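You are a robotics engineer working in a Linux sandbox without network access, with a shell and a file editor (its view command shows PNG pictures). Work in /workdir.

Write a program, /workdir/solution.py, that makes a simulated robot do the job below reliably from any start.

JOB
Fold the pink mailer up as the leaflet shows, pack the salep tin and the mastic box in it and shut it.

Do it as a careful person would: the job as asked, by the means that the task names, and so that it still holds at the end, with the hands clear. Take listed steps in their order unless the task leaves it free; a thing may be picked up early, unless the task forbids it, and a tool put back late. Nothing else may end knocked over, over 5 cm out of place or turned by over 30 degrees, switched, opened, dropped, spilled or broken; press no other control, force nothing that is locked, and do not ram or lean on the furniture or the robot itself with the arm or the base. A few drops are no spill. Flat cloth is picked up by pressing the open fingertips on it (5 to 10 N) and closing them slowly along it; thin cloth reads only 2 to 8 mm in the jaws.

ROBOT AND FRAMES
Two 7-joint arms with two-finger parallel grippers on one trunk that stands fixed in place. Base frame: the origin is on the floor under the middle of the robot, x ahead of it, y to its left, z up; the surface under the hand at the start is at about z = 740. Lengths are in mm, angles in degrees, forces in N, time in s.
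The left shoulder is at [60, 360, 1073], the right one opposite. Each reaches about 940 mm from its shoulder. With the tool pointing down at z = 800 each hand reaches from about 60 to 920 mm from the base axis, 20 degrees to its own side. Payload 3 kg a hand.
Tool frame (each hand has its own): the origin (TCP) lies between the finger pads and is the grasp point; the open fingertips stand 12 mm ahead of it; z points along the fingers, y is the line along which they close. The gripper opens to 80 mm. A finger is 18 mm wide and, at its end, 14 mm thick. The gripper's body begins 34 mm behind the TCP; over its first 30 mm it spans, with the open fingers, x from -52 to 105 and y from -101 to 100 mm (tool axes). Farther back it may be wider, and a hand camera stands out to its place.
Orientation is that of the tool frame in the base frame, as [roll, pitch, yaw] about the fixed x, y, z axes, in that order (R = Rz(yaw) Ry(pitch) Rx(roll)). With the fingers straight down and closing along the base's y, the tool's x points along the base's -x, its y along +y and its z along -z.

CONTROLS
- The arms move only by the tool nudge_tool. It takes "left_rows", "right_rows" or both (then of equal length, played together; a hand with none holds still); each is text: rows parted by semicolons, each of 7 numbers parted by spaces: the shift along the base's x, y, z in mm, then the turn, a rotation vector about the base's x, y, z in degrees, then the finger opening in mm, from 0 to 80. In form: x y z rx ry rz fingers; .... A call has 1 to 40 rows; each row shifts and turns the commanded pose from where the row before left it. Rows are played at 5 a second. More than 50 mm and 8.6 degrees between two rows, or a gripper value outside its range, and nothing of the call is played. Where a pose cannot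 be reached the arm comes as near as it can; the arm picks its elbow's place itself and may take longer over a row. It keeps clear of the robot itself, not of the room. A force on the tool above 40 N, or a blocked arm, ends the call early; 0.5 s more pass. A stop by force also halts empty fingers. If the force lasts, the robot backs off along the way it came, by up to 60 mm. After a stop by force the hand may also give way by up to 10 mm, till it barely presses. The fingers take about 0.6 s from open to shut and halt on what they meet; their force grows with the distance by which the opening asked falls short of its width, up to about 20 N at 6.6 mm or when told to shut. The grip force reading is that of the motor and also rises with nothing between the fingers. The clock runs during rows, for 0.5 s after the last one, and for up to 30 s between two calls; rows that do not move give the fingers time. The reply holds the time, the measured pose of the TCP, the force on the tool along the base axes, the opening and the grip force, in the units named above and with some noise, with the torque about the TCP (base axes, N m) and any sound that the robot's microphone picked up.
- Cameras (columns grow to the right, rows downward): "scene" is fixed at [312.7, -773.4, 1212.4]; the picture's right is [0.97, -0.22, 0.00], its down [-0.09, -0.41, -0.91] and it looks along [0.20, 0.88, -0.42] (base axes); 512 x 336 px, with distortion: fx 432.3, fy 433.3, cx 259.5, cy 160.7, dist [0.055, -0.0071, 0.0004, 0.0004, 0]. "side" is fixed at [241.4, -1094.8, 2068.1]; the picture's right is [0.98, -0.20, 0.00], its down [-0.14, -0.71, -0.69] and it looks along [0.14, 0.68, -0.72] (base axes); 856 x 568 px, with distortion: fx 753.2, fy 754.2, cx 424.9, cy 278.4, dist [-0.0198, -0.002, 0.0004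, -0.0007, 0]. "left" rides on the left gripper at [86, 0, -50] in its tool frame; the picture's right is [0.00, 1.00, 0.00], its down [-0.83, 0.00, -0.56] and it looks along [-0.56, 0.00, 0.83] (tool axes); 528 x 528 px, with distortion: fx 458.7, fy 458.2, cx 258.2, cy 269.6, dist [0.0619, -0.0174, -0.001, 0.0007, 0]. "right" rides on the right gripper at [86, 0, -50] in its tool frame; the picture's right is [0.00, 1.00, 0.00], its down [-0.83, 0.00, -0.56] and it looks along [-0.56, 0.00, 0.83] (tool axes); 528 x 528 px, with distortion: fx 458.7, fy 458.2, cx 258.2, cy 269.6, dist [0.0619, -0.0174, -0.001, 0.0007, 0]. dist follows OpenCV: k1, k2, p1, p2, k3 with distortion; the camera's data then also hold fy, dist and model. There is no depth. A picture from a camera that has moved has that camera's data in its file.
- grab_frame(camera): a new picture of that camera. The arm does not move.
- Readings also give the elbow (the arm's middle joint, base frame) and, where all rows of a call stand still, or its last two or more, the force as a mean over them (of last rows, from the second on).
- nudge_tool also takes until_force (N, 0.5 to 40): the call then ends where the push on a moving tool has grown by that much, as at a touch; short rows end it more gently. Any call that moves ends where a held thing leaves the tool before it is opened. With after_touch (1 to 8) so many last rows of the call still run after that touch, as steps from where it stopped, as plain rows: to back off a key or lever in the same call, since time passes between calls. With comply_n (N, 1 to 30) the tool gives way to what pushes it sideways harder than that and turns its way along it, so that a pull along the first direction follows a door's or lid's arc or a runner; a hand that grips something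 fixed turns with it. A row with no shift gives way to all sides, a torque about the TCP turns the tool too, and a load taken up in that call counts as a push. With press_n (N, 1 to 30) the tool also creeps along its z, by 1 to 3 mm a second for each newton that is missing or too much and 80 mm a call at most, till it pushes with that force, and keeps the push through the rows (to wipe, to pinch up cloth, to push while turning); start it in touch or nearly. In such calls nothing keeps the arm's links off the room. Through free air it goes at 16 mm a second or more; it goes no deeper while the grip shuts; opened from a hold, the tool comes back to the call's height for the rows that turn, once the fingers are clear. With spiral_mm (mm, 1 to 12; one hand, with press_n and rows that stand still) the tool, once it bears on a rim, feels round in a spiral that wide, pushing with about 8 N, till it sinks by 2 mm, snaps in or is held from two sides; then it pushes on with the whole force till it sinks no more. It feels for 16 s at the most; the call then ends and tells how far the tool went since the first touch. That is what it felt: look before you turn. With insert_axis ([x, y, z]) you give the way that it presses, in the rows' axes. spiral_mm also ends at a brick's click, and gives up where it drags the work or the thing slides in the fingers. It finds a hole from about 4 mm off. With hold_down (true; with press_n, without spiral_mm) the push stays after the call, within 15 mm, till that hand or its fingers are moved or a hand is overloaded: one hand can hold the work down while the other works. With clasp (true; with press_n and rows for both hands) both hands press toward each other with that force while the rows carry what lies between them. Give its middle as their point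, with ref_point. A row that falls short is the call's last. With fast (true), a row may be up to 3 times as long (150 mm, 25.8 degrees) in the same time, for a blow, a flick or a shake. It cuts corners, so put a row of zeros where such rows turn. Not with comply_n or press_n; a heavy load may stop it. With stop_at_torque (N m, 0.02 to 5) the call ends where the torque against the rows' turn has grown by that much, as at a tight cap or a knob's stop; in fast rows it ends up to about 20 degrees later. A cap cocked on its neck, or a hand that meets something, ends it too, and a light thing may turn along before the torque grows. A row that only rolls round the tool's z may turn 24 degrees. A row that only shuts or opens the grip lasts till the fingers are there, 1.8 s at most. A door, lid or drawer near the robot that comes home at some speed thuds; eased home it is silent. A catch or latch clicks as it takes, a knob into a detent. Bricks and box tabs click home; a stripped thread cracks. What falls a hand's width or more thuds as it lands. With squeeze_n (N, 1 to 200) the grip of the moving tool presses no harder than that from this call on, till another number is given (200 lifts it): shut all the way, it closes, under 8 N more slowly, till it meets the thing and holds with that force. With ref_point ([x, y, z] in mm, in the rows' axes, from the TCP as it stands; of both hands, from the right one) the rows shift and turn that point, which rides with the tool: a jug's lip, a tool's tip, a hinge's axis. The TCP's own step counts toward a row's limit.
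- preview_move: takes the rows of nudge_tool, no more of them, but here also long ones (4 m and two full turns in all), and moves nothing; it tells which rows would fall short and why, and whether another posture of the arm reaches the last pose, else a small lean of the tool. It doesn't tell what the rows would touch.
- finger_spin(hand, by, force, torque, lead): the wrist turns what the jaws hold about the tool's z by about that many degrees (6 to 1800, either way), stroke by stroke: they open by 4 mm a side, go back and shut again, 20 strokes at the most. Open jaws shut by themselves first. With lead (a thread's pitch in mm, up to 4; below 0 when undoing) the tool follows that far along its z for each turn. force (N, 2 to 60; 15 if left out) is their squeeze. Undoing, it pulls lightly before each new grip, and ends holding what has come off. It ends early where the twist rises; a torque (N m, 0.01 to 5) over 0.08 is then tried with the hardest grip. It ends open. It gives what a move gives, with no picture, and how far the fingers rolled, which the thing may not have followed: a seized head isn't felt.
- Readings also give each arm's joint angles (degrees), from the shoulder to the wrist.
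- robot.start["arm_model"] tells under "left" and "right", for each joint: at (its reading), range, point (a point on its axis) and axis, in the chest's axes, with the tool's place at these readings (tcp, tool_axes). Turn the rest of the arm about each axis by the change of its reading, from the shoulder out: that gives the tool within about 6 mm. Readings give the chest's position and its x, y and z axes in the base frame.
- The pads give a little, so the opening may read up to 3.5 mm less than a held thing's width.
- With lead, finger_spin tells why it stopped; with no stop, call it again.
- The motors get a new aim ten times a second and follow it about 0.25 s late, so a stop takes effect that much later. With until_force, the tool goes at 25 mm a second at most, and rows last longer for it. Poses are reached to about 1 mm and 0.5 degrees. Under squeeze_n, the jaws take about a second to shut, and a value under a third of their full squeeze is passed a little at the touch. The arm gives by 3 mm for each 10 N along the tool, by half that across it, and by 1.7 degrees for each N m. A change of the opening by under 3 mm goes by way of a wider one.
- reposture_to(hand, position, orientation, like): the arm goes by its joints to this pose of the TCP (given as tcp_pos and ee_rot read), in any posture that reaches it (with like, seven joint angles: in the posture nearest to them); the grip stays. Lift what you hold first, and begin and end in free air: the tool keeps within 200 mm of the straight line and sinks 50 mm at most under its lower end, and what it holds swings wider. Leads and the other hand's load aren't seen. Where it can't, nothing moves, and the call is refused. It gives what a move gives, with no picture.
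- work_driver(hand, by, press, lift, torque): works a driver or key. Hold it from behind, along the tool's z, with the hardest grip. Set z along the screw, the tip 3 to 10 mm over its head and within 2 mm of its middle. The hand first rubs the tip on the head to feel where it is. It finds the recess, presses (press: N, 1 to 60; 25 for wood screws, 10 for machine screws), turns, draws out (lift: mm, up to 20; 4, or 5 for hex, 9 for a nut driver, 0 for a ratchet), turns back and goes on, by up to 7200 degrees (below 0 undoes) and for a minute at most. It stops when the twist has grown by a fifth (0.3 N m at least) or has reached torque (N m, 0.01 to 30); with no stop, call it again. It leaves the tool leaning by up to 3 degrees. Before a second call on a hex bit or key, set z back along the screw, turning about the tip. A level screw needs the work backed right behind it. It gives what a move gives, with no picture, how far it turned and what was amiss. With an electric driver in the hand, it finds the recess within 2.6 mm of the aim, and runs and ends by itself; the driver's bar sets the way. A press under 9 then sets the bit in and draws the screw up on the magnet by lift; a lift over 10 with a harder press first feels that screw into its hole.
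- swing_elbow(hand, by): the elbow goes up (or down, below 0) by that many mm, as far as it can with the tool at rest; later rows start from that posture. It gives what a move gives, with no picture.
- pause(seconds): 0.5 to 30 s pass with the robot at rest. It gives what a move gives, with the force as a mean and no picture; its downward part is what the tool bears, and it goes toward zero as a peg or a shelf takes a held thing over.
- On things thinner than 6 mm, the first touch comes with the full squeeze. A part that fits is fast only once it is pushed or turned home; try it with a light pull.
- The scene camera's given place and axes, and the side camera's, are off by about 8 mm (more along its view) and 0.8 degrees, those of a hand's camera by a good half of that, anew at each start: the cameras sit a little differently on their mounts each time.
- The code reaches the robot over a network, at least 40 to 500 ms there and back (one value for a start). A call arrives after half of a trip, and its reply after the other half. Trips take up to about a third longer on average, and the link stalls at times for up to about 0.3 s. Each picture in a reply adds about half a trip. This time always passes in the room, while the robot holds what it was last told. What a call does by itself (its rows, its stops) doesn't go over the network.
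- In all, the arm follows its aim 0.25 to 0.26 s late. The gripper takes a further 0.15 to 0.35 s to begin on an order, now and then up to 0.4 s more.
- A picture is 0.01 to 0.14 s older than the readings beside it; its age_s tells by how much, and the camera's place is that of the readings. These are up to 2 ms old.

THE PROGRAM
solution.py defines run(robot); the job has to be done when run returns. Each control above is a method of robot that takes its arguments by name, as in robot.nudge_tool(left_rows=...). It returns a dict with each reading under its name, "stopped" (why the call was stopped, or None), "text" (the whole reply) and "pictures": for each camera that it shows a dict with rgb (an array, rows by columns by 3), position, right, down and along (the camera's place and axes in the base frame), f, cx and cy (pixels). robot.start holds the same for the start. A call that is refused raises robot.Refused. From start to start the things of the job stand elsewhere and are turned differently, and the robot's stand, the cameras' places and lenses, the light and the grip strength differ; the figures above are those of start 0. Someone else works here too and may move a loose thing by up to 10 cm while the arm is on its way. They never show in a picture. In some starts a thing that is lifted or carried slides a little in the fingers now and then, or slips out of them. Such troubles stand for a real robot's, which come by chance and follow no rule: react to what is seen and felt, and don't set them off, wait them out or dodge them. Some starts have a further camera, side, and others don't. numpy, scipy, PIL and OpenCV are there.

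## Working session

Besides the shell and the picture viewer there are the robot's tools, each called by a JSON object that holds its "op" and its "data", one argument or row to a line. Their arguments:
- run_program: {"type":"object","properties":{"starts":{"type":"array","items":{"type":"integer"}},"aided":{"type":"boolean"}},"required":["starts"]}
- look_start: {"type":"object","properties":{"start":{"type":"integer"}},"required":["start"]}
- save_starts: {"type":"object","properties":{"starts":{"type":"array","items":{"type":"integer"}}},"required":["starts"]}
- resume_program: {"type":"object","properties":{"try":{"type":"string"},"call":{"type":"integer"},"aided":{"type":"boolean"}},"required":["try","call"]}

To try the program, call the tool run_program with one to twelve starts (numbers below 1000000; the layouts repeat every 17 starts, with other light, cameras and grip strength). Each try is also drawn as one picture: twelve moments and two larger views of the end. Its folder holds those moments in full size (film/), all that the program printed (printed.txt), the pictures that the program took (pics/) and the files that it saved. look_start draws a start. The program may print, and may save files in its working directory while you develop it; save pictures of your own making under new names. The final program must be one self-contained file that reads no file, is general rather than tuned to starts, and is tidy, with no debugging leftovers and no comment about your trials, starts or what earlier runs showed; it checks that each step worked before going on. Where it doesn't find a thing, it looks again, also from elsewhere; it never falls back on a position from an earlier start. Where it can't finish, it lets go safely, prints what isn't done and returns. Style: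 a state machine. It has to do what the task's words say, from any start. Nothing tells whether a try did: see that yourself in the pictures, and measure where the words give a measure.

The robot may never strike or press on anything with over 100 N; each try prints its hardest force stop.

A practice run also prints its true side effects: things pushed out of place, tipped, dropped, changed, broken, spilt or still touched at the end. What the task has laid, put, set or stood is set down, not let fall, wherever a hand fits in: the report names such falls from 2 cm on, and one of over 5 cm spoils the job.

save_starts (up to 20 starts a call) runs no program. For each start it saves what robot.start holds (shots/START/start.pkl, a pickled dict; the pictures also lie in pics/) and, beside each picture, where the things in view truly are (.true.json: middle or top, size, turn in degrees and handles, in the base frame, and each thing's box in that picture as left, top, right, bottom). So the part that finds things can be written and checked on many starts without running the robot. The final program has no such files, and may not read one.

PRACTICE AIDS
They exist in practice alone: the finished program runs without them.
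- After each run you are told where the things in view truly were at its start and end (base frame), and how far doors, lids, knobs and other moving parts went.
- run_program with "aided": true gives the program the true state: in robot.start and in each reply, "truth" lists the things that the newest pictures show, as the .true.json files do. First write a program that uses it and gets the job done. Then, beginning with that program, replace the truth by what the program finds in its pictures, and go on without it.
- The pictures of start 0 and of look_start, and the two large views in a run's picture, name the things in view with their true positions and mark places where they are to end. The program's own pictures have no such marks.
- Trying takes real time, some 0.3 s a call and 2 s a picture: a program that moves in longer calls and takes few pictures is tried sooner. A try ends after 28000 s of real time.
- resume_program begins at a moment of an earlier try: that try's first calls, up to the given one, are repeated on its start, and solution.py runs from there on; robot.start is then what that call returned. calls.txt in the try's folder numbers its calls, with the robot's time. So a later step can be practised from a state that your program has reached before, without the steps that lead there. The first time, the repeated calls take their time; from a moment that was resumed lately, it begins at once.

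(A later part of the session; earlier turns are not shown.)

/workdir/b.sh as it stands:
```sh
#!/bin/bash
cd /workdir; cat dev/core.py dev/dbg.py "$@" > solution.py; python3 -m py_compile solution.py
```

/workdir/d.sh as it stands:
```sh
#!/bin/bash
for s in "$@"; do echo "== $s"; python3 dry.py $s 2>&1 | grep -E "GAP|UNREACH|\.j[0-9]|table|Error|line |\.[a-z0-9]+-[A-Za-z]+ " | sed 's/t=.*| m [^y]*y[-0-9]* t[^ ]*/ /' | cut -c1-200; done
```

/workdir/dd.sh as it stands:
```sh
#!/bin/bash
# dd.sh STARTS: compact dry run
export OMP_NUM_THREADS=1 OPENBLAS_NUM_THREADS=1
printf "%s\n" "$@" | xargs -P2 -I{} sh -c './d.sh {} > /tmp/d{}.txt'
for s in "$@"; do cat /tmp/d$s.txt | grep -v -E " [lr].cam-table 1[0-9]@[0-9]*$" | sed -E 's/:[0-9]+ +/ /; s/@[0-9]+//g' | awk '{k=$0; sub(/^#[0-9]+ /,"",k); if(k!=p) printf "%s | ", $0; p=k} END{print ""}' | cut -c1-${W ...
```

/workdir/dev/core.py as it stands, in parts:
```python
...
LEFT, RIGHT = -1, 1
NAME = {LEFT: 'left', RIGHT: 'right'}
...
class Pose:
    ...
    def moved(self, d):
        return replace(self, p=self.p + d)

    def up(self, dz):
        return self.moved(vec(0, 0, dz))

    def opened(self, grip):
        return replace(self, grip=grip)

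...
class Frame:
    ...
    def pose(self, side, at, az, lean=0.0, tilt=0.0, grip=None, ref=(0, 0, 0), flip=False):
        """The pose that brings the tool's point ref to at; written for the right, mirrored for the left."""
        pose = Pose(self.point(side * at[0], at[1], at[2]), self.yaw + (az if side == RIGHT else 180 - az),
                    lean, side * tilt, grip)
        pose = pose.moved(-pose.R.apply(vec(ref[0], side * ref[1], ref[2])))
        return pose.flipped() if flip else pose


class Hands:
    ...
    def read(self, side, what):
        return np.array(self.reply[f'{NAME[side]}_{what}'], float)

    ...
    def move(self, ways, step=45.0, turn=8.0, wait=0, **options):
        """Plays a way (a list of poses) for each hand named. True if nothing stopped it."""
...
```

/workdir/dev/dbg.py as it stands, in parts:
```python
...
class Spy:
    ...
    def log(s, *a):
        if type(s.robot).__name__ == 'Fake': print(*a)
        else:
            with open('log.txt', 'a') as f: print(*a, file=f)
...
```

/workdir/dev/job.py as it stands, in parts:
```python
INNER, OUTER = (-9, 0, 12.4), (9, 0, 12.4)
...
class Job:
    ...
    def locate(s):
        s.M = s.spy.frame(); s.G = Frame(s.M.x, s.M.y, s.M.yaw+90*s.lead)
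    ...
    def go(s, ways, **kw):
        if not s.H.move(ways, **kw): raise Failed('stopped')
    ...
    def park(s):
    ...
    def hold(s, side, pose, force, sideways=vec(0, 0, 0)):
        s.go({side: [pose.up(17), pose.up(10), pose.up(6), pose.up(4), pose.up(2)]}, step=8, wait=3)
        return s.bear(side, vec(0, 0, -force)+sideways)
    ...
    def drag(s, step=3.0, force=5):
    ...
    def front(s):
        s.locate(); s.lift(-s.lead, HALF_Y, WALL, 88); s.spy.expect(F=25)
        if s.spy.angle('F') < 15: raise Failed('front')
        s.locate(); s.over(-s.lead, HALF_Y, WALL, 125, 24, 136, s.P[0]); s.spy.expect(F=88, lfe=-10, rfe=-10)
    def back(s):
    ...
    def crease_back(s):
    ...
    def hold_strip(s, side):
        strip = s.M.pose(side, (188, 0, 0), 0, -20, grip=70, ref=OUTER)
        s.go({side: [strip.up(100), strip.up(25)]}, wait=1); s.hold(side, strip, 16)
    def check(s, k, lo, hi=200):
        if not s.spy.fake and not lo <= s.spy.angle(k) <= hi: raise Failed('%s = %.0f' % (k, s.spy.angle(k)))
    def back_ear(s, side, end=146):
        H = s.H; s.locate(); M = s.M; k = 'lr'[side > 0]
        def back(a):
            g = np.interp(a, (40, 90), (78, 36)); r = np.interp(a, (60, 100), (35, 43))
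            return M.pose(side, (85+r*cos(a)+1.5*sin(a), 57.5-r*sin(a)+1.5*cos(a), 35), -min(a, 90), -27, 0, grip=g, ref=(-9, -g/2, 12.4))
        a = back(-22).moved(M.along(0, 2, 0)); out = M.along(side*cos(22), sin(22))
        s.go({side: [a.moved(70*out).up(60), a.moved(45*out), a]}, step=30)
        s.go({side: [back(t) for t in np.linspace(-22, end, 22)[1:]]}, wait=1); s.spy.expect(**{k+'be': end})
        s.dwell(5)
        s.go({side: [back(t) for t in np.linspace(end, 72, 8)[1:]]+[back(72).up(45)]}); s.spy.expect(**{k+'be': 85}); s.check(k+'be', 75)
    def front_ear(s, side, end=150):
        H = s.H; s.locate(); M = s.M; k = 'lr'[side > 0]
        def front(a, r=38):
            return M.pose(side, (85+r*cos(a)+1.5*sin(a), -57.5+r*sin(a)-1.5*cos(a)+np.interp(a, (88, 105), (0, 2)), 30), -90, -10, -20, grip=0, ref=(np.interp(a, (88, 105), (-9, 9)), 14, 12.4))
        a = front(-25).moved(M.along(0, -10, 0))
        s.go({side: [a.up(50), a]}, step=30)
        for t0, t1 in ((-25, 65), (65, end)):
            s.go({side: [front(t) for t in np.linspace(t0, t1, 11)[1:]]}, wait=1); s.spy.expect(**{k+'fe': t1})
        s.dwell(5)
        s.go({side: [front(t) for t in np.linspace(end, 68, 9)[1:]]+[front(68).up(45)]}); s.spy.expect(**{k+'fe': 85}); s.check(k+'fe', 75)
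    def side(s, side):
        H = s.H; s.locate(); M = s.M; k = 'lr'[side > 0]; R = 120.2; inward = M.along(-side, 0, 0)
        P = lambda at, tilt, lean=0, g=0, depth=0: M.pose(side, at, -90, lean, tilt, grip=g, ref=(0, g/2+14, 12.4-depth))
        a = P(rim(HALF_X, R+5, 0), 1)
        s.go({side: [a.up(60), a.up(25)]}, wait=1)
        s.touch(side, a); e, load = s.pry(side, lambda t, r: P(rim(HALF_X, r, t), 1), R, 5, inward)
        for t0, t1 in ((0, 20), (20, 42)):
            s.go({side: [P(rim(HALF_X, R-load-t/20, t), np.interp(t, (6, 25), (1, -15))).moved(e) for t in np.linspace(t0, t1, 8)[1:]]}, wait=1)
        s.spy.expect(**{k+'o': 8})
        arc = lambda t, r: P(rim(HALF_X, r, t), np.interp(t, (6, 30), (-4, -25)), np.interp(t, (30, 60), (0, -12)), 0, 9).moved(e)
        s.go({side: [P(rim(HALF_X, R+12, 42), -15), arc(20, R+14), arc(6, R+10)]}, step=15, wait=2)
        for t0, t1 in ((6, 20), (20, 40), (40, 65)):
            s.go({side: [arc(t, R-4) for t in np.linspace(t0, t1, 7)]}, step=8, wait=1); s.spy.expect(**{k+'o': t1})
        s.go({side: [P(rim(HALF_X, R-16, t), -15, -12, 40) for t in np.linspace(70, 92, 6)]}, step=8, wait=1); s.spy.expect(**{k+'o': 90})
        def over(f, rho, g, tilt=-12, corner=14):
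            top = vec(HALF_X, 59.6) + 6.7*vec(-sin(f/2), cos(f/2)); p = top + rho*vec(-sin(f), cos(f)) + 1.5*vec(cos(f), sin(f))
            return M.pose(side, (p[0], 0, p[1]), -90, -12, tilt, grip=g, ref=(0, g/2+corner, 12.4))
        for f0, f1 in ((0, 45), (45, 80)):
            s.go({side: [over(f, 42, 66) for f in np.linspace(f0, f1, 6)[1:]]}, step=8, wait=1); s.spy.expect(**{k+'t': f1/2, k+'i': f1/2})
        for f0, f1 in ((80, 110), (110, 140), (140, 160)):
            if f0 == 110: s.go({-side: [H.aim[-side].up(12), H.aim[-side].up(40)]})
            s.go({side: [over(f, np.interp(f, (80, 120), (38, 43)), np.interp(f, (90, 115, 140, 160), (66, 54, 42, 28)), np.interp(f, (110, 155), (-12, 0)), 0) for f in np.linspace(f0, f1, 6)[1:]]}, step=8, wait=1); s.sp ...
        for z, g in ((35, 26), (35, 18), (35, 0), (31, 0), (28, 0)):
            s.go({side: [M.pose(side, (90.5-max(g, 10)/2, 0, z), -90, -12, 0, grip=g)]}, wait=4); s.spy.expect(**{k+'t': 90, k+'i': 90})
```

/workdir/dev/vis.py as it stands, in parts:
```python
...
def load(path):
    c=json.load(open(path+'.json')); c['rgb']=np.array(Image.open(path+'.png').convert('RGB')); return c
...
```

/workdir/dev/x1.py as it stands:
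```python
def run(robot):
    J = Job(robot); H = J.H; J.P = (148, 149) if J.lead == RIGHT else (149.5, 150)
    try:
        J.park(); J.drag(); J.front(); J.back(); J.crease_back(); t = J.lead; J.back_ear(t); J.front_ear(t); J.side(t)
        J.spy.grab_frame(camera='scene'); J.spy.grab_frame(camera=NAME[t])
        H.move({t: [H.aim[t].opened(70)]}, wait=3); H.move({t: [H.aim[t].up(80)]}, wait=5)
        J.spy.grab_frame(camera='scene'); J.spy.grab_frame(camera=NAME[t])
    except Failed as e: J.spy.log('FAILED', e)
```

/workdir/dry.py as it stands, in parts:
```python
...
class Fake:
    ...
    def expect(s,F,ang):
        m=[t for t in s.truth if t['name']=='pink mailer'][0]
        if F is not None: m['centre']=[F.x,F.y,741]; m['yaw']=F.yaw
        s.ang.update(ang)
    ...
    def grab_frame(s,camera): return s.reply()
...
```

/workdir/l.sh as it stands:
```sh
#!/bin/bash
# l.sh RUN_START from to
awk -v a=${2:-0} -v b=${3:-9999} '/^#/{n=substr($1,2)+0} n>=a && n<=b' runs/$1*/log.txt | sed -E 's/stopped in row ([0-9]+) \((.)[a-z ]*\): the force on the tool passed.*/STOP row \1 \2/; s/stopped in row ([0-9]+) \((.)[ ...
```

View /workdir/pics/m.png

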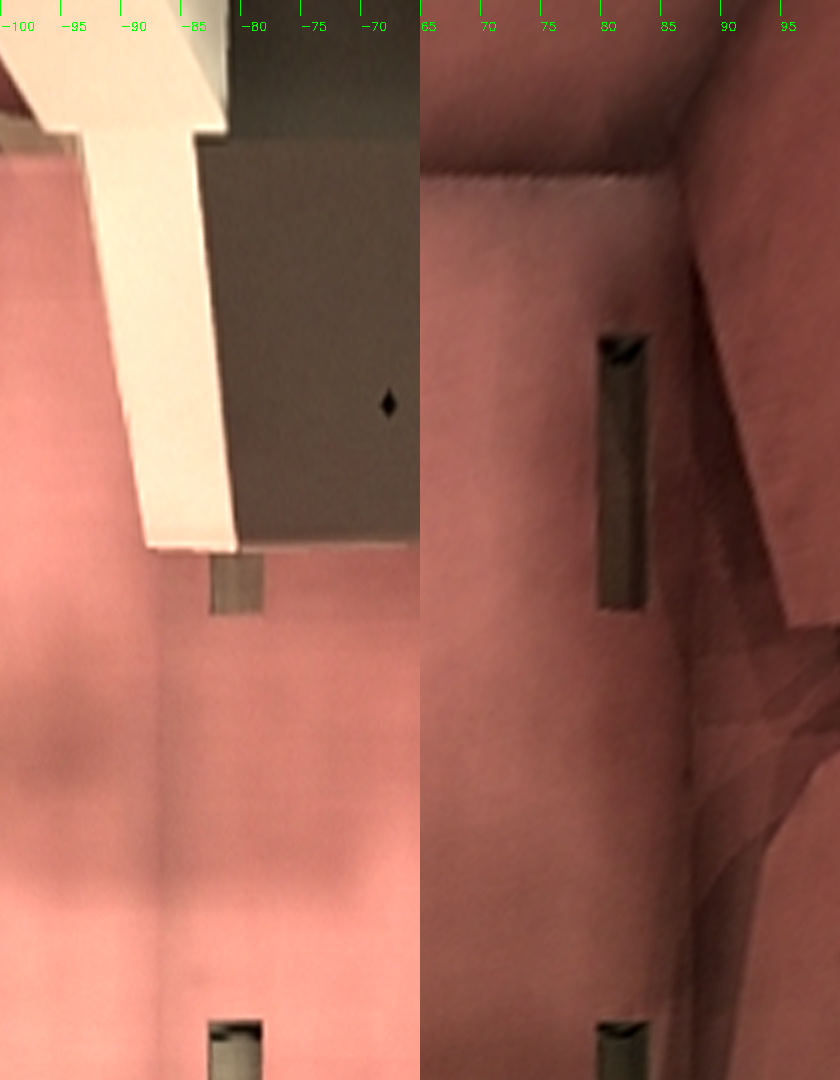

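```bash
cd /workdir && W=200 ./l.sh 049_start15 40 108 | grep -v -E "bear|touch|hold|pry|lift" | cut -c1-170; echo;  W=200 ./l.sh 049_start9 40 108 | grep -E "crease_back|creased|ear|dwell|over" | grep -v bear| cut -c1-170; sed -n 72,93p dev/model.py
```

```text
40 crease L[-0.0 -40.2 35.3] f[0.1 -0.5 9.4] g29 | F=140 lfe=-7 rfe=-7 | m 600 76 y179 
crease 140.6 r 39.9
41 crease L[0.0 -38.3 32.9] f[3.0 -2.6 13.9] g30 | F=144 lfe=-16 rfe=-16 | m 600 76 y179 
crease 145.0 r 39.8
42 crease L[-0.1 -37.5 31.8] f[2.9 -1.7 13.1] g30 | F=146 lfe=-20 rfe=-20 | m 600 76 y179 
crease 147.0 r 39.8
43 crease L[0.0 -36.7 30.8] f[3.3 -3.5 14.0] g30 | F=148 lfe=-25 rfe=-25 | m 600 76 y179 
crease 148.8 r 39.9
44 crease L[0.0 -36.8 30.9] f[2.8 -4.6 9.8] g30 | F=147 lfe=-26 rfe=-26 | m 600 76 y179 
creased 148.6
45 over L[1.4 -111.1 101.3] f[-0.6 0.3 0.9] g30 | F=88 lfe=-11 rfe=-11 | m 600 76 y179 
46 over R[2.2 65.6 114.6] f[-0.3 -0.1 -0.5] g69 | F=88 lfe=-11 rfe=-11 | m 600 76 y179 
error 0.0 load 3.8
64 over L[-0.0 130.5 39.7] f[0.7 0.0 1.0] g70.2 R[-0.2 314.5 62.9] f[1.4 0.2 0.0] g30 | F=88 T=26 | m 598 76 y180 
65 over R[-1.0 299.1 22.7] f[-0.3 -0.1 -0.1] g30 | F=88 T=26 | m 598 76 y180 
71 over R[0.8 220.1 46.6] f[-1.2 1.7 1.6] g30 | F=88 T=117 | m 599 76 y180 
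72 over R[1.1 283.0 93.3] f[0.1 0.0 0.4] g30 | F=88 T=60 | m 599 76 y180 
73 over L[1.7 131.4 114.2] f[0.3 -0.6 -1.2] g70 | F=88 T=60 | m 599 76 y180 
74 back L[59.2 -255.5 229.9] f[-0.7 -0.7 -0.5] g70 | F=88 T=60 lfe=-11 rfe=-11 | m 599 76 y180 
75 back R[-28.5 262.2 86.2] f[-0.4 0.5 0.1] g40 | F=88 T=60 rfe=-11 | m 599 76 y180 
76 back R[-28.4 244.2 45.3] f[-0.4 -0.2 -0.3] g40 | F=88 T=60 rfe=-11 | m 599 76 y180 
77 back R[-28.4 244.1 45.5] f[0.1 -1.8 0.4] g2 | F=88 T=65 rfe=-11 | m 599 76 y-180 
78 back R[-28.5 223.1 49.9] f[-0.7 0.8 1.2] g2 | T=91 | m 519 -59 y-90 
83 back R[-27.0 -100.3 147.2] f[-4.2 -0.3 2.4] g2 | F=87 B=136 LID=10 T=-24 lfe=-11 rfe=-11 lo=-2 | m 519 -59 y-90 
84 dwell | F=87 B=136 LID=9 T=-24 lfe=-11 rfe=-11 lbe=-2 lo=-2 | m 519 -59 y-90 
85 back R[-28.0 92.0 215.1] f[-2.0 0.3 2.2] g2 | F=87 B=79 LID=2 T=1 lfe=-11 lbe=-1 rbe=-1 | m 519 -59 y-90 
86 back R[-27.6 91.4 214.1] f[-0.2 -0.1 -1.4] g49 | F=87 B=77 LID=1 T=1 lfe=-11 lbe=-1 rbe=-1 | m 519 -59 y-90 
87 back R[170.4 94.4 254.5] f[0.3 0.6 0.0] g49 | F=87 B=77 LID=1 T=1 lfe=-11 lbe=-1 rbe=-1 | m 519 -59 y-90 
88 crease_back R[-35.7 140.6 32.6] f[0.1 0.6 -1.1] g29 | F=87 B=77 LID=1 T=1 lfe=-11 lbe=-1 rbe=-1 | m 519 -59 y-90 
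89 crease_back R[-34.5 87.8 52.0] f[-0.2 0.2 0.3] g29 | F=87 B=88 LID=1 T=1 lfe=-11 lbe=-1 rbe=-1 | m 519 -59 y-90 
90 crease_back R[-34.5 61.7 58.0] f[0.5 0.4 2.0] g29 | F=87 B=107 LID=2 T=1 lfe=-11 lbe=-1 rbe=-1 | m 519 -59 y-90 
91 crease_back R[-34.2 44.7 54.6] f[0.2 1.3 -0.8] g29 | F=87 B=119 LID=2 T=1 lfe=-11 lbe=-1 rbe=-1 | m 519 -59 y-90 
92 crease_back R[-34.3 33.9 45.9] f[-0.7 3.1 3.0] g29 | F=87 B=136 LID=2 T=1 lfe=-11 lbe=-2 rbe=-2 | m 519 -59 y-90 
crease 136.8 r 47.2
93 crease R[-34.8 33.7 43.7] f[-0.5 0.2 6.3] g29 | F=87 B=138 LID=2 T=1 lfe=-11 lbe=-5 rbe=-5 | m 519 -59 y-90 
crease 138.9 r 45.8
94 crease R[-34.8 33.2 41.4] f[2.0 1.1 9.7] g29 | F=87 B=141 LID=2 T=1 lfe=-11 lbe=-10 rbe=-10 | m 519 -59 y-90 
crease 141.6 r 44.7
95 crease R[-35.1 32.6 39.1] f[1.8 -0.9 12.6] g29 | F=87 B=144 LID=2 T=1 lfe=-11 lbe=-16 rbe=-16 | m 519 -59 y-90 
crease 144.4 r 43.7
96 crease R[-35.0 31.6 37.8] f[0.7 2.1 12.8] g29 | F=87 B=146 LID=2 T=1 lfe=-11 lbe=-22 rbe=-22 | m 519 -59 y-90 
crease 146.6 r 43.7
97 crease R[-34.8 30.5 36.2] f[2.0 1.4 15.2] g29 | F=87 B=148 LID=2 T=1 lfe=-11 lbe=-27 rbe=-27 | m 519 -59 y-90 
crease 149.1 r 43.7
98 crease R[-34.8 30.4 36.2] f[-0.4 5.6 8.3] g29 | F=87 B=148 LID=2 T=1 lfe=-11 lbe=-28 rbe=-28 | m 519 -59 y-90 
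creased 149.2
99 crease_back R[-35.3 140.9 32.9] f[0.3 -0.3 -0.4] g29 | F=87 B=88 LID=1 T=1 lfe=-11 lbe=-13 rbe=-13 | m 518 -60 y-91 
100 crease_back R[214.5 141.2 113.7] f[0.9 -0.9 0.0] g29 | F=87 B=88 lfe=-11 lbe=-12 rbe=-12 | m 518 -60 y-91 
101 back_ear R[144.5 42.4 41.4] f[-1.0 -0.0 0.5] g77 | lfe=-11 rfe=-11 lbe=-12 rbe=-12 | m 518 -60 y-91 
102 back_ear R[32.2 18.2 41.7] f[0.3 -1.0 0.6] g36 | F=80 B=83 LID=1 lfe=-11 rfe=-12 lbe=-12 rbe=142 | m 518 -60 y-91 
103 dwell | F=80 B=83 LID=1 lfe=-11 rfe=-12 lbe=-12 rbe=142 | m 518 -60 y-91 
104 back_ear R[77.1 2.4 87.2] f[-0.1 -0.0 -0.6] g51 | B=82 LID=1 lfe=-11 rfe=-12 lbe=-12 rbe=82 | m 518 -60 y-91 
105 front_ear R[136.4 -95.4 35.1] f[-0.4 -0.2 0.8] g0 | F=80 lfe=-11 rfe=-12 lbe=-12 rbe=82 | m 518 -60 y-91 
106 front_ear R[120.4 -34.2 34.7] f[1.4 0.5 -0.1] g0 | F=88 lfe=-11 rfe=61 lbe=-12 rbe=82 | m 518 -60 y-91 
107 front_ear R[70.8 -28.0 37.9] f[-0.3 0.9 1.5] g0 | F=84 B=82 lfe=-11 rfe=145 lbe=-12 rbe=82 | m 518 -60 y-91 
108 dwell | F=84 B=82 lfe=-11 rfe=144 lbe=-12 rbe=82 | m 518 -60 y-91 

creased 148.4
45 over R[-1.8 -113.8 100.7] f[0.2 0.3 -0.2] g29 | F=88 lfe=-12 rfe=-12 | m 537 -55 y-4 
46 over L[-0.7 64.6 114.8] f[-0.6 0.8 -0.6] g69 | F=88 lfe=-12 rfe=-12 | m 537 -55 y-4 
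62 over L[1.0 313.1 63.6] f[0.1 0.3 0.6] g30.0 R[-1.2 131.1 41.2] f[-0.2 -0.9 -0.6] g70 | F=88 T=23 | m 536 -56 y-4 
63 over L[0.3 297.2 24.8] f[-0.1 -0.0 0.2] g30 | F=88 T=23 | m 536 -56 y-4 
70 over L[1.1 218.4 46.4] f[0.2 3.5 0.2] g30 | F=88 T=119 | m 536 -56 y-5 
71 over L[-0.3 281.4 93.7] f[0.4 0.1 -0.1] g30 | F=88 T=60 | m 536 -56 y-5 
72 over R[-2.1 131.2 115.4] f[0.2 -0.8 0.2] g70 | F=88 T=60 | m 536 -56 y-5 
84 dwell | F=87 B=135 LID=10 T=-25 lfe=-12 rfe=-12 rbe=-1 | m 489 61 y-90 
88 crease_back L[35.1 140.9 33.5] f[-1.0 -0.4 -0.5] g29 | F=87 B=77 LID=1 T=1 rfe=-12 lbe=-1 rbe=-1 | m 490 61 y-90 
89 crease_back L[35.0 88.5 53.0] f[-0.3 0.2 0.1] g29 | F=87 B=87 LID=1 T=1 rfe=-12 lbe=-1 rbe=-1 | m 490 61 y-90 
90 crease_back L[34.6 62.0 59.0] f[1.1 0.6 0.1] g29 | F=87 B=106 LID=2 T=1 rfe=-12 lbe=-1 rbe=-1 | m 490 61 y-90 
91 crease_back L[34.3 45.8 54.7] f[0.2 0.0 1.5] g29 | F=87 B=119 LID=2 T=1 rfe=-12 lbe=-1 rbe=-1 | m 490 61 y-90 
92 crease_back L[34.9 33.9 46.4] f[0.3 2.5 1.6] g29 | F=87 B=136 LID=2 T=1 rfe=-12 lbe=-2 rbe=-2 | m 490 61 y-90 
creased 149.4
100 crease_back L[35.8 140.4 33.7] f[0.4 0.6 -0.1] g30 | F=87 B=88 LID=1 T=1 rfe=-12 lbe=-14 rbe=-14 | m 489 61 y-90 
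101 crease_back L[-214.2 142.6 114.4] f[0.6 0.4 -0.6] g30 | F=87 B=88 rfe=-12 lbe=-14 rbe=-14 | m 489 61 y-90 
102 back_ear L[-143.7 43.6 42.6] f[-0.1 0.5 -0.2] g77 | lfe=-12 rfe=-12 lbe=-14 rbe=-14 | m 489 61 y-90 
103 back_ear L[-30.8 20.5 43.3] f[-0.7 -1.1 1.3] g36 | F=83 B=78 LID=1 lfe=-12 rfe=-12 lbe=143 rbe=-14 | m 488 61 y-90 
104 dwell | F=83 B=78 LID=1 lfe=-12 rfe=-12 lbe=143 rbe=-14 | m 488 61 y-90 
105 back_ear L[-76.2 3.4 87.1] f[0.7 -0.6 0.6] g51 | B=78 LID=1 lfe=-12 rfe=-12 lbe=83 rbe=-14 | m 488 61 y-90 
106 front_ear L[-134.5 -94.4 35.9] f[-0.7 0.5 0.3] g0 | F=83 lfe=-12 rfe=-12 lbe=83 rbe=-14 | m 488 61 y-90 
107 front_ear L[-118.7 -34.0 35.6] f[-1.5 -1.3 -0.3] g0 | F=89 lfe=65 rfe=-12 lbe=83 rbe=-14 | m 489 61 y-90 
108 front_ear L[-68.9 -27.6 38.7] f[-0.8 1.7 0.2] g0 | F=85 B=78 lfe=145 rfe=-12 lbe=83 rbe=-14 | m 489 61 y-90 
        for n,c,h in u.B:
            d,m,_ = v.sdf(box_pts(np.array(c),np.array(h),10)@u.R.T+u.p); best = min(best,(d,u.h[0]+'.'+n,v.h[0]+'.'+m))
        for n,p,q,r in u.caps:
            d,m,_ = v.sdf(np.linspace(p,q,20)); best = min(best,(d-r,u.h[0]+'.'+n,v.h[0]+'.'+m))
    return best
# panels: name -> (parent, hinge point, hinge axis, polygon) in the flat blank's frame
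def panels():
    P = {'base': (None,None,None,[(-88.3,-56.6),(88.3,-56.6),(88.3,56.6),(-88.3,56.6)]),
         'F': ('base',(0,-56.6),(-1,0),[(-85,-56.6),(85,-56.6),(85,-114.2),(-85,-114.2)]),
         'B': ('base',(0,56.6),(1,0),[(-85,56.6),(85,56.6),(85,114.4),(-85,114.4)]),
         'LID': ('B',(0,114.4),(1,0),[(-77,114.4),(77,114.4),(77,224.2),(-77,224.2)]),
         'T': ('LID',(0,224.2),(1,0),[(-72.3,224.2),(72.3,224.2),(72.3,254),(66,269),(50,275.5),(-50,275.5),(-66,269),(-72.3,254)])}
    for k,s in (('l',-1),('r',1)):
        m = lambda pts,t=1: [(s*x,t*y) for x,y in pts]
        ear = [(85,58.7),(134,58.7),(137,62),(137,96),(113,110),(85,112)]
        P[k+'fe'] = ('F',(s*85,0),(0,-s),m(ear,-1)); P[k+'be'] = ('B',(s*85,0),(0,-s),m(ear))
        P[k+'o'] = ('base',(s*88.3,0),(0,-s),m([(88.3,-57.5),(146.4,-57.5),(146.4,57.5),(88.3,57.5)]))
        P[k+'t'] = (k+'o',(s*146.4,0),(0,-s),m([(146.4,-53.5),(153.1,-53.3),(153.1,53.3),(146.4,53.5)]))
        P[k+'i'] = (k+'t',(s*153.1,0),(0,-s),m([(153.1,-53.3),(208.5,-50.3),(208.5,50.3),(153.1,53.3)]))
        P[k+'w'] = ('LID',(s*77,0),(0,-s),m([(77,117.5),(92,122),(110,139),(125.8,164),(125.8,201),(77,217)]))
    return P
PAN = panels()
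```

```bash
cd /workdir && python3 - <<'EOF'
s=open('dev/job.py').read()
s=s.replace("""    def back_ear(s, side, end=146):""","""    def back_ear(s, side, right=False, end=146):""")
s=s.replace("""        s.go({side: [back(t) for t in np.linspace(end, 72, 8)[1:]]+[back(72).up(45)]}); s.spy.expect(**{k+'be': 85}); s.check(k+'be', 75)
    def front_ear(s, side, end=150):""","""        s.go({side: [back(t) for t in np.linspace(end, 72, 8)[1:]]}); s.spy.expect(**{k+'be': 85})
        if right:
            a = M.pose(side, (87, 22, 44), -88, -20, grip=30); b = M.pose(side, (86, 14, 37), -88, -22, grip=0)
            s.go({side: [a]}); s.go({side: [a.opened(0)]}, wait=5, squeeze_n=3)
            s.go({side: [b]}, step=3, wait=2); s.go({side: [b.opened(36)]}, wait=2, squeeze_n=200)
        s.go({side: [H.aim[side].up(45)]}); s.check(k+'be', 75)
    def front_ear(s, side, right=False, end=150):""")
s=s.replace("""        s.go({side: [front(t) for t in np.linspace(end, 68, 9)[1:]]+[front(68).up(45)]}); s.spy.expect(**{k+'fe': 85}); s.check(k+'fe', 75)""",
"""        s.go({side: [front(t) for t in np.linspace(end, 68, 9)[1:]]}); s.spy.expect(**{k+'fe': 85})
        if right:
            push = lambda x, y: M.pose(side, (x, y, 45), -90, -15, grip=0, ref=INNER)
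            s.go({side: [push(115, -55), push(110, -80), push(65, -78)]}, step=25)
            s.go({side: [push(65, -56.5)]}, step=5, wait=3); s.go({side: [push(65, -75)]}, step=8)
        s.go({side: [H.aim[side].up(45)]}); s.check(k+'fe', 75)
    def hold_wall(s, side, force=16):
        s.locate(); top = s.M.pose(side, (85, -5, 61), 0, -25, grip=56, ref=OUTER)
        s.go({side: [H.aim[side].up(40) for H in [s.H]]+[top.up(60), top.up(25)]}, wait=1); s.hold(side, top, force)
    def leave(s, side):
        a = s.H.aim[side]; s.go({side: [a.up(12), a.up(45)]})""")
s=s.replace("""        for z, g in ((35, 26), (35, 18), (35, 0), (31, 0), (28, 0)):
            s.go({side: [M.pose(side, (90.5-max(g, 10)/2, 0, z), -90, -12, 0, grip=g)]}, wait=4); s.spy.expect(**{k+'t': 90, k+'i': 90})""",
"""        pinch = lambda z, g: M.pose(side, (90.5-max(g, 10)/2, 0, z), -90, -12, 0, grip=g)
        for z, g in ((35, 26), (35, 18), (36, 0)):
            H.move({side: [pinch(z, g)]}, wait=4); s.spy.expect(**{k+'t': 90, k+'i': 90})
        H.move({side: [pinch(36, 0)]}, wait=4, squeeze_n=6)
        for z in (33, 30, 27, 24, 21):
            H.move({side: [pinch(z, 0)]}, wait=4)
            if H.read(side, 'force')[2] > 22: break
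        H.move({side: [H.aim[side].opened(70)]}, wait=3, squeeze_n=200)
        s.go({side: [pinch(50, 0).opened(70), pinch(110, 0).opened(70)]}); s.check(k+'o', 85)""")
s=s.replace("if f0 == 110: s.go({-side: [H.aim[-side].up(12), H.aim[-side].up(40)]})","if f0 == 110: s.go({-side: [H.aim[-side].up(12), H.aim[-side].up(40).moved(inward*40)]})")
open('dev/job.py','w').write(s)
open('dev/x1.py','w').write("""def run(robot):
    J = Job(robot); H = J.H; J.P = (148, 149) if J.lead == RIGHT else (149.5, 150)
    try:
        J.park(); J.drag(); J.front(); J.back(); J.crease_back(); t = J.lead; J.back_ear(t); J.front_ear(t)
        J.locate(); J.hold_strip(t); J.leave(-t)
        J.back_ear(-t, True); J.front_ear(-t, True); J.side(-t)
        J.hold_wall(-t); J.side(t)
        J.spy.grab_frame(camera='scene'); J.spy.grab_frame(camera=NAME[t])
    except Failed as e: J.spy.log('FAILED', e)
""")
EOF
./b.sh dev/job.py dev/x1.py; W=2500 ./dd.sh 15 9
```

```text
== 15 | #57 crease_back r.block-LID -11 | #58 crease_back r.block-LID -12; r.slab-lw 2 | #59 crease_back r.block-LID -12 | #60 crease_back r.block-LID -9 | #64 back_ear r.block-rw -0 | #65 back_ear r.slab-F 3; GAP -8 l.fore/r.fore | #67 back_ear GAP 4 l.fore/r.fore; r.slab-F 3 | #78 back_ear l.block-lw -0 | #79 back_ear l.slab-F 3; UNREACH l 10 3; l.j6=-33; GAP 1 l.fore/r.fore | #81 back_ear GAP 4 l.fore/r.fore; UNREACH l 8 2; l.j6=-33; l.slab-F 3 | #82 back_ear l.block-LID -0; l.block-lw -0 | #84 back_ear l.block-LID 3; l.block-lw 1 | #110 side l.slab-lt 4; l.slab-li 4 | #111 side l.slab-lt -1; l.slab-li -1; l.slab-lo 1; l.slab-lfe 5 | #112 side l.slab-lo 3; l.slab-lt 2; l.slab-li 2 | #113 side l.slab-lo 3; l.slab-lt 3; l.slab-li 3 | #114 side l.slab-lo 4; l.slab-lt 4; l.slab-li 4 | #116 side l.slab-lo 1; l.slab-lt 1; l.slab-li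 1 | #117 side l.slab-lfe 3; l.slab-lo -2; l.slab-lt -2; l.slab-li -2 | #118 side l.slab-lfe 1; l.slab-lo -4; l.slab-lt -4; l.slab-li -4 | #119 side l.slab-lfe -1; l.slab-lo -7; l.slab-lt -7; l.slab-li -7 | #120 side l.slab-lfe -3; l.slab-lo -9; l.slab-lt -9; l.slab-li -9 | #123 hold_wall l.slab-LID 0; l.slab-lw -21 | #124 hold l.slab-LID -0; l.slab-lw -21 | #138 side l.slab-LID -0; l.slab-lw -21 | #139 side r.slab-rt 4; r.slab-ri 4 | #140 side r.slab-rt -1; r.slab-ri -1; r.slab-ro 1; r.slab-rfe 5 | #141 side r.slab-ro 3; r.slab-rt 2; r.slab-ri 2 | #142 side r.slab-ro 3; r.slab-rt 3; r.slab-ri 3 | #143 side r.slab-ro 4; r.slab-rt 4; r.slab-ri 4 | #145 side r.slab-ro 1; r.slab-rt 1; r.slab-ri 1 | #146 side r.slab-rfe 3; r.slab-ro -2; r.slab-rt -2; r.slab-ri -2 | #147 side r.slab-rfe 1; r.slab-ro -4; r.slab-rt -4; r.slab-ri -4 | #148 side r.slab-rfe -1; r.slab-ro -7; r.slab-rt -7; r.slab-ri -7 | #149 side r.slab-rfe -3; r.slab-ro -9; r.slab-rt -9; r.slab-ri -9 | 
== 9 | #25 over GAP 7 l.fore/r.fore | #26 crease GAP 7 l.fore/r.fore | #27 over GAP 7 r.fore/l.fore | #57 crease_back l.block-LID -11 | #58 crease_back l.block-LID -12; l.slab-rw 2 | #59 crease_back l.block-LID -12 | #60 crease_back l.block-LID -9 | #64 back_ear l.block-lw -0 | #65 back_ear l.slab-F 3; GAP -9 l.fore/r.fore | #67 back_ear GAP -4 l.fore/r.fore; l.slab-F 3 | #78 back_ear r.block-rw -0 | #79 back_ear r.slab-F 3; UNREACH r 7 2; r.j6=-33; GAP -4 l.fore/r.fore | #81 back_ear GAP 3 l.fore/r.fore; UNREACH r 6 1; r.j6=-33; r.slab-F 3 | #82 back_ear r.block-LID -0; r.block-rw -0 | #84 back_ear r.block-LID 3; r.block-rw 1 | #110 side r.slab-rt 4; r.slab-ri 4 | #111 side r.slab-rt -1; r.slab-ri -1; r.slab-ro 1; r.slab-rfe 5 | #112 side r.slab-ro 3; r.slab-rt 2; r.slab-ri 2 | #113 side r.slab-ro 3; r.slab-rt 3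; r.slab-ri 3 | #114 side r.slab-ro 4; r.slab-rt 4; r.slab-ri 4 | #116 side r.slab-ro 1; r.slab-rt 1; r.slab-ri 1 | #117 side r.slab-rfe 3; r.slab-ro -2; r.slab-rt -2; r.slab-ri -2 | #118 side r.slab-rfe 1; r.slab-ro -4; r.slab-rt -4; r.slab-ri -4 | #119 side r.slab-rfe -1; r.slab-ro -7; r.slab-rt -7; r.slab-ri -7 | #120 side r.slab-rfe -3; r.slab-ro -9; r.slab-rt -9; r.slab-ri -9 | #123 hold_wall r.slab-LID 0; r.slab-rw -21 | #124 hold r.slab-LID -0; r.slab-rw -21 | #138 side r.slab-LID 0; r.slab-rw -21 | #139 side l.slab-lt 4; l.slab-li 4 | #140 side l.slab-lt -1; l.slab-li -1; l.slab-lo 1; l.slab-lfe 5 | #141 side l.slab-lo 3; l.slab-lt 2; l.slab-li 2 | #142 side l.slab-lo 3; l.slab-lt 3; l.slab-li 3 | #143 side l.slab-lo 4; l.slab-lt 4; l.slab-li 4 | #145 side l.slab-lo 1; l.slab-lt 1; l.slab-li 1 | #146 side l.slab-lfe 3; l.slab-lo -2; l.slab-lt -2; l.slab-li -2 | #147 side l.slab-lfe 1; l.slab-lo -4; l.slab-lt -4; l.slab-li -4 | #148 side l.slab-lfe -1; l.slab-lo -7; l.slab-lt -7; l.slab-li -7 | #149 side l.slab-lfe -3; l.slab-lo -9; l.slab-lt -9; l.slab-li -9 | 
```

```bash
cd /workdir && awk '$1>=99 && $1<=134' runs/049_start15/q.txt | cut -d' ' -f1,10-16 | paste - - | column -t; python3 -c "
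import pickle; d=pickle.load(open('shots/0/start.pkl','rb')); print([j['range'] for j in d['arm_model']['right']['joints']] if 'joints' in d['arm_model']['right'] else d['arm_model']['right'])"; sed -n 1,70p dev/model.py; cat d.sh; cat dry.py 2>/dev/null || ls dev
```

```text
{'at': [19.19, 3.19, 4.64, 116.28, -0.3, 60.54, 23.95], 'range': [[-164.0, 164.0], [-99.0, 99.0], [-164.0, 164.0], [6.0, 174.0], [-164.0, 164.0], [-33.0, 179.0], [-209.0, 119.0]], 'point': [[60.0, -360.0, 0.0], [60.0, -360.0, 0.0], [76.6, -354.2, 315.5], [152.0, -320.9, 310.9], [494.7, -169.0, 193.9], [494.7, -169.0, 193.9], [575.1, -133.3, 86.9]], 'axis': [[0.0, 0.0, 1.0], [-0.3286, 0.9445, 0.0], [0.0526, 0.0183, 0.9984], [-0.4039, 0.9148, 0.0045], [0.7956, 0.3537, -0.4918], [-0.4062, 0.9138, 0.0], [0.0, 0.0, -1.0]], 'slides': [False, False, False, False, False, False, False], 'tcp': [575.1, -133.3, -13.1], 'tool_axes': [[-1.0, -0.0003, 0.0], [-0.0003, 1.0, 0.0], [0.0, 0.0, -1.0]]}
"""Offline model: arm kinematics, hand shape, mailer panels, clearances, drawing."""
import numpy as np, pickle, cv2
from scipy.spatial.transform import Rotation as Rot
AM = pickle.load(open('/workdir/shots/0/start.pkl','rb'))['arm_model']
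def rodr(a, t):
    K = np.array([[0,-a[2],a[1]],[a[2],0,-a[0]],[-a[1],a[0],0]]); return np.eye(3)+np.sin(t)*K+(1-np.cos(t))*K@K
class Arm:
    def __init__(s, h):
        m = AM[h]; s.at = np.radians(m['at']); s.rng = np.radians(m['range']); s.P = np.array(m['point'])+[0,0,1073]
        s.ax = np.array(m['axis']); s.ax /= np.linalg.norm(s.ax,axis=1)[:,None]
        s.tcp = np.array(m['tcp'])+[0,0,1073]; s.R0 = np.array(m['tool_axes']).T
        s.nom = np.radians([0,0,0,125,0,55,0.]); s.h = h
    def fk(s, q):
        R = np.eye(3); t = np.zeros(3); P = []; X = []
        for i in range(7):
            P.append(R@s.P[i]+t); X.append(R@s.ax[i])
            Ri = rodr(s.ax[i], q[i]-s.at[i]); t = t+R@(s.P[i]-Ri@s.P[i]); R = R@Ri
        return R@s.tcp+t, R@s.R0, np.array(P), np.array(X)
    def ik(s, p, R, q=None, it=60):
        q = s.at.copy() if q is None else q.copy()
        for k in range(it):
            p0, R0, P, X = s.fk(q)
            e = np.r_[(p-p0)/300, Rot.from_matrix(R@R0.T).as_rotvec()]
            J = np.vstack([np.cross(X, p0-P).T/300, X.T]); n = np.linalg.norm(e)
            if n > 0.3: e *= 0.3/n
            Ji = J.T@np.linalg.inv(J@J.T+1e-4*np.eye(6))
            pull = (s.nom-q)*np.array([.2,0,1,0,.15,0,0])*(0.25 if k < it-8 else 0)
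            dq = Ji@e+(np.eye(7)-Ji@J)@pull
            q = np.clip(q+dq, s.rng[:,0], s.rng[:,1])
            if n < 1e-4 and np.abs(dq).max() < 3e-3: break
        p0, R0, P, X = s.fk(q)
        return q, np.linalg.norm(p-p0), np.degrees(Rot.from_matrix(R@R0.T).magnitude())
ARMS = {h: Arm(h) for h in ('left','right')}
def boxes(g):
    B = [('slab',(0,0,-67),(20,102,33)), ('block',(-42,0,-62.5),(12,20,18.5)), ('cam',(90,0,-64),(16,14,16)), ('stick',(50,0,-85),(30,5,14)), ('bump',(0,-45,-128),(22,50,22))]
    for s in (1,-1):
        B += [('tip',(0,s*(g/2+7),2.7),(9,7,9.7)), ('shank',(0,s*(g/2+13),-14),(10,7,7)), ('shank',(0,s*(g/2+17),-27),(10.5,10,7))]
    return B
def box_pts(c, h, d=6):
    ax = [np.linspace(-h[i],h[i],max(2,int(2*h[i]/d)+1)) for i in range(3)]
    G = np.stack(np.meshgrid(*ax,indexing='ij'),-1).reshape(-1,3)
    return G[(np.abs(np.abs(G)-h)<1e-6).any(1)]+c
def box_sdf(P, c, h):
    d = np.abs(P-c)-h; return np.linalg.norm(np.maximum(d,0),axis=1)+np.minimum(d.max(1),0)
def seg_sdf(P, a, b, r):
    t = np.clip((P-a)@(b-a)/max((b-a)@(b-a),1e-9),0,1); return np.linalg.norm(P-a-t[:,None]*(b-a),axis=1)-r
class Hand:
    def __init__(s, h, p, R, g, q=None, exact=False):
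        s.h, s.p, s.R, s.g = h, np.array(p,float), R.as_matrix(), g
        s.q, s.ep, s.er = (q, 0, 0) if exact else ARMS[h].ik(s.p, s.R, q); _,_,P,X = ARMS[h].fk(s.q)
        T = lambda v: s.R@np.array(v,float)+s.p
        f = X[4]*np.sign(X[4]@(P[5]-P[3])); W = P[4]+f*(f@(P[5]-P[4])); a = X[5]*(1 if h == 'right' else -1)
        s.caps = [('l7',T([0,0,-145]),T([0,0,-250]),45), ('l6',W-a*5,W+a*25,46), ('l6',W,T([0,0,-207]),44), ('hub',W+a*75,W+a*85,48), ('fore',W+a*88,W+a*75-f*190,34), ('fore',W+a*20-f*230,W-f*370,56), ('upper',P[0],P[3],65)]
        s.B = boxes(g)
    def sdf(s, P):
        L = (P-s.p)@s.R
        D = [box_sdf(L,np.array(c),np.array(h)) for n,c,h in s.B]+[seg_sdf(P,a,b,r) for n,a,b,r in s.caps]
        D = np.array(D); i,j = np.unravel_index(D.argmin(),D.shape); return D[i,j], ([b[0] for b in s.B]+[c[0] for c in s.caps])[i], j
    def part_dist(s, P):
        L = (P-s.p)@s.R; out = {}
        for n,c,h in s.B: out[n] = min(out.get(n,1e9), box_sdf(L,np.array(c),np.array(h)).min())
        for n,a,b,r in s.caps: out[n] = min(out.get(n,1e9), seg_sdf(P,a,b,r).min())
        return out
    def lowest(s, edge=0):
        T = lambda P: np.minimum(box_sdf(P,np.array([edge+500,0,700]),np.array([500,900,40])), box_sdf(P,np.array([0,0,700]),np.array([165,900,40]))).min()
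        out = [(T(box_pts(np.array(c),np.array(h),8)@s.R.T+s.p),n) for n,c,h in s.B if n not in ('tip','shank')]+[(T(np.linspace(a,b,8))-r,n) for n,a,b,r in s.caps]
        return min(out)
def hand_gap(a, b):
    for u in (a,b): u.caps = [(n,p,q,r-(16 if n == 'hub' and r == 48 else 0)) for n,p,q,r in u.caps]
    best = (1e9,)
#!/bin/bash
for s in "$@"; do echo "== $s"; python3 dry.py $s 2>&1 | grep -E "GAP|UNREACH|\.j[0-9]|table|Error|line |\.[a-z0-9]+-[A-Za-z]+ " | sed 's/t=.*| m [^y]*y[-0-9]* t[^ ]*/ /' | cut -c1-200; done
"""dry.py START [yaw x y]: plays solution.py on a kinematic stand-in and reports clearances."""
import sys, pickle, json, runpy, copy; sys.path.insert(0,'dev')
from model import *
EDGES=[240,380,450,305,300,354,293,293,390,300,293,307,248,280,430,353,396]
class Refused(Exception): pass
class Fake:
    Refused=Refused
    def __init__(s,n):
        s.start=pickle.load(open('shots/%d/start.pkl'%n,'rb')); s.edge=EDGES[n]; s.t=0; s.ang={}
        s.truth=[t for t in json.load(open('shots/%d/pics/000_side.true.json'%n))['things'] if t['name'] in('pink mailer','salep tin','mastic box')]
        s.start['truth']=s.truth
        s.P={h:[np.array(s.start[h+'_tcp_pos'],float),Rot.from_euler('xyz',s.start[h+'_ee_rot'],degrees=True),s.start[h+'_opening']] for h in ARMS}
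        s.q={h:np.radians(s.start[h+'_joint angles']) for h in ARMS}
    def expect(s,F,ang):
        m=[t for t in s.truth if t['name']=='pink mailer'][0]
        if F is not None: m['centre']=[F.x,F.y,741]; m['yaw']=F.yaw
        s.ang.update(ang)
    def reply(s,txt=''):
        r=dict(clock=s.t,stopped=None,text=txt,truth=s.truth,pictures=s.start['pictures'])
        for h,(p,R,g) in s.P.items():
            r.update({h+'_tcp_pos':p.tolist(),h+'_ee_rot':R.as_euler('xyz',degrees=True).tolist(),h+'_opening':g,h+'_force':[0,0,0],h+'_grip_force':0,h+'_wrist_torque':[0,0,0],h+'_joint angles':np.degrees(s.q[h]).tolist()})
        return r
    def grab_frame(s,camera): return s.reply()
    def pause(s,seconds): s.t+=seconds; return s.reply()
    def nudge_tool(s,**kw):
        rows={h:np.array([[float(v) for v in r.split()] for r in kw[h+'_rows'].split(';')]) for h in ARMS if h+'_rows' in kw}
        n=len(next(iter(rows.values()))); assert n<=40; worst={}
        def note(k,v,txt):
            if k not in worst or v<worst[k][0]: worst[k]=(v,txt)
        m=[t for t in s.truth if t['name']=='pink mailer'][0]; o=np.array([*m['centre'][:2],740.]); Q=Rot.from_euler('z',m['yaw'],degrees=True)
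        for i in range(n):
            for h,R in rows.items():
                assert np.linalg.norm(R[i,:3])<=50.01 and np.linalg.norm(R[i,3:6])<=8.6 and 0<=R[i,6]<=80, R[i]
                s.P[h]=[s.P[h][0]+R[i,:3],Rot.from_rotvec(R[i,3:6],degrees=True)*s.P[h][1],R[i,6]]
            if i%3 and i<n-1: continue
            H={h:Hand(h,*s.P[h],s.q[h]) for h in ARMS}
            for h in H: s.q[h]=H[h].q
            d=hand_gap(H['left'],H['right'])
            if d[0]<(5 if 'hub' in d[1]+d[2] else 12): note('gap',d[0],'GAP %.0f %s/%s@%d'%(*d,i))
            for h in rows:
                a=H[h]; mg=np.degrees(np.minimum(a.q-ARMS[h].rng[:,0],ARMS[h].rng[:,1]-a.q))
                if a.ep>1 or a.er>.5: note(h+'u',-a.ep,'UNREACH %s %.0f %.0f@%d'%(h[0],a.ep,a.er,i))
                if mg.min()<5: note(h+'j',mg.min(),'%s.j%d=%.0f@%d'%(h[0],mg.argmin()+1,np.degrees(a.q[mg.argmin()]),i))
                lo=a.lowest(s.edge)
                if lo[0]<10: note(h+'t',lo[0],'%s.%s-table %.0f@%d'%(h[0],lo[1],lo[0],i))
                for k,(R,t) in fold(s.ang).items():
                    for part,d in a.part_dist(o+Q.apply(_PTS[k]@R.T+t)).items():
                        if part not in('tip','shank') and d-1.5<5: note(h+k,d,'%s.%s-%s %.0f@%d'%(h[0],part,k,d-1.5,i))
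        s.t+=n*.2+.8
        return s.reply('; '.join(v[1] for v in worst.values()))
from model import _PTS
runpy.run_path('solution.py')['run'](Fake(int(sys.argv[1])))bash: column: command not found
```

```bash
cd /workdir && awk '$1>=99 && $1<=134 {printf "%s: %d %d %d %d %d %d %d | ", $1,$10,$11,$12,$13,$14,$15,$16}' runs/049_start15/q.txt; echo; awk '$1>=99 && $1<=134 {printf "%s: %d %d %d %d %d %d %d | ", $1,$2,$3,$4,$5,$6,$7,$8}' runs/049_start9/q.txt
```

```text
99: 16 72 17 46 -3 90 -151 | 100: -4 44 14 83 -5 83 -168 | 101: -5 30 17 126 32 34 -130 | 102: 107 72 -63 127 105 33 -25 | 103: 107 72 -63 127 105 33 -25 | 104: 112 69 -72 139 113 44 -55 | 105: 107 56 -69 152 116 58 -55 | 106: 98 60 -68 142 112 60 -51 | 107: 101 60 -67 138 111 57 -45 | 108: 101 60 -67 138 111 57 -45 | 109: 103 56 -75 144 105 60 -48 | 110: 89 69 -70 135 87 61 -41 | 111: 87 70 -67 134 90 59 -42 | 112: 87 70 -67 134 90 59 -41 | 113: 87 70 -67 134 90 59 -41 | 114: 87 70 -67 133 89 59 -41 | 115: 87 70 -67 134 89 59 -41 | 116: 88 70 -67 134 90 59 -41 | 117: 85 63 -72 136 90 66 -47 | 118: 89 58 -77 137 88 69 -45 | 119: 84 67 -67 135 92 61 -46 | 120: 81 61 -70 136 93 68 -51 | 121: 83 54 -73 139 97 71 -56 | 122: 94 52 -78 142 103 64 -56 | 123: 103 56 -78 141 98 56 -43 | 124: 104 59 -76 139 97 55 -39 | 125: 102 60 -72 137 100 53 -39 | 126: 102 62 -69 135 103 52 -37 | 127: 102 62 -69 135 103 52 -38 | 128: 103 66 -67 133 98 49 -30 | 129: 104 68 -66 132 95 47 -26 | 130: 103 68 -66 131 94 47 -26 | 131: 103 68 -66 132 95 47 -26 | 132: 103 69 -67 132 95 48 -27 | 133: 103 69 -66 132 95 48 -27 | 134: 103 68 -66 132 95 48 -27 | 
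99: 24 35 10 116 -3 35 -144 | 100: 19 62 12 63 2 82 -154 | 101: 1 39 7 91 -1 79 -172 | 102: 3 27 9 130 41 35 -136 | 103: 64 40 -25 112 163 -11 -117 | 104: 64 40 -25 112 163 -11 -117 | 105: 62 24 -23 131 131 -1 -107 | 106: 29 17 1 150 116 13 -86 | 107: 27 21 2 142 100 12 -72 | 108: 30 23 5 138 98 8 -64 | 109: 30 23 5 138 98 8 -64 | 110: 26 12 3 147 85 11 -55 | 111: 34 21 -19 146 25 14 -9 | 112: 30 26 -14 144 29 11 -12 | 113: 30 26 -14 144 29 11 -12 | 114: 30 26 -14 144 29 11 -11 | 115: 30 26 -14 144 29 11 -11 | 116: 31 26 -14 144 29 11 -10 | 117: 17 18 -4 145 42 18 -26 | 118: 16 11 -2 147 41 22 -25 | 119: 24 24 -10 144 39 13 -23 | 120: 11 20 0 144 53 19 -38 | 121: 6 14 5 145 66 24 -50 | 122: 9 10 11 146 78 17 -58 | 123: 18 10 9 148 59 7 -31 | 124: 23 13 6 148 49 4 -20 | 125: 20 18 11 145 53 1 -23 | 126: 19 22 16 142 55 -2 -24 | 127: 19 22 16 142 55 -2 -24 | 128: 46 25 -9 142 44 0 -7 | 129: 56 28 -19 142 40 2 0 | 130: 57 28 -20 141 40 3 0 | 131: 55 27 -19 142 40 2 -1 | 132: 55 27 -19 142 40 2 -1 | 133: 55 27 -19 142 40 1 -1 | 134: 55 28 -19 142 40 1 -1 | 
```

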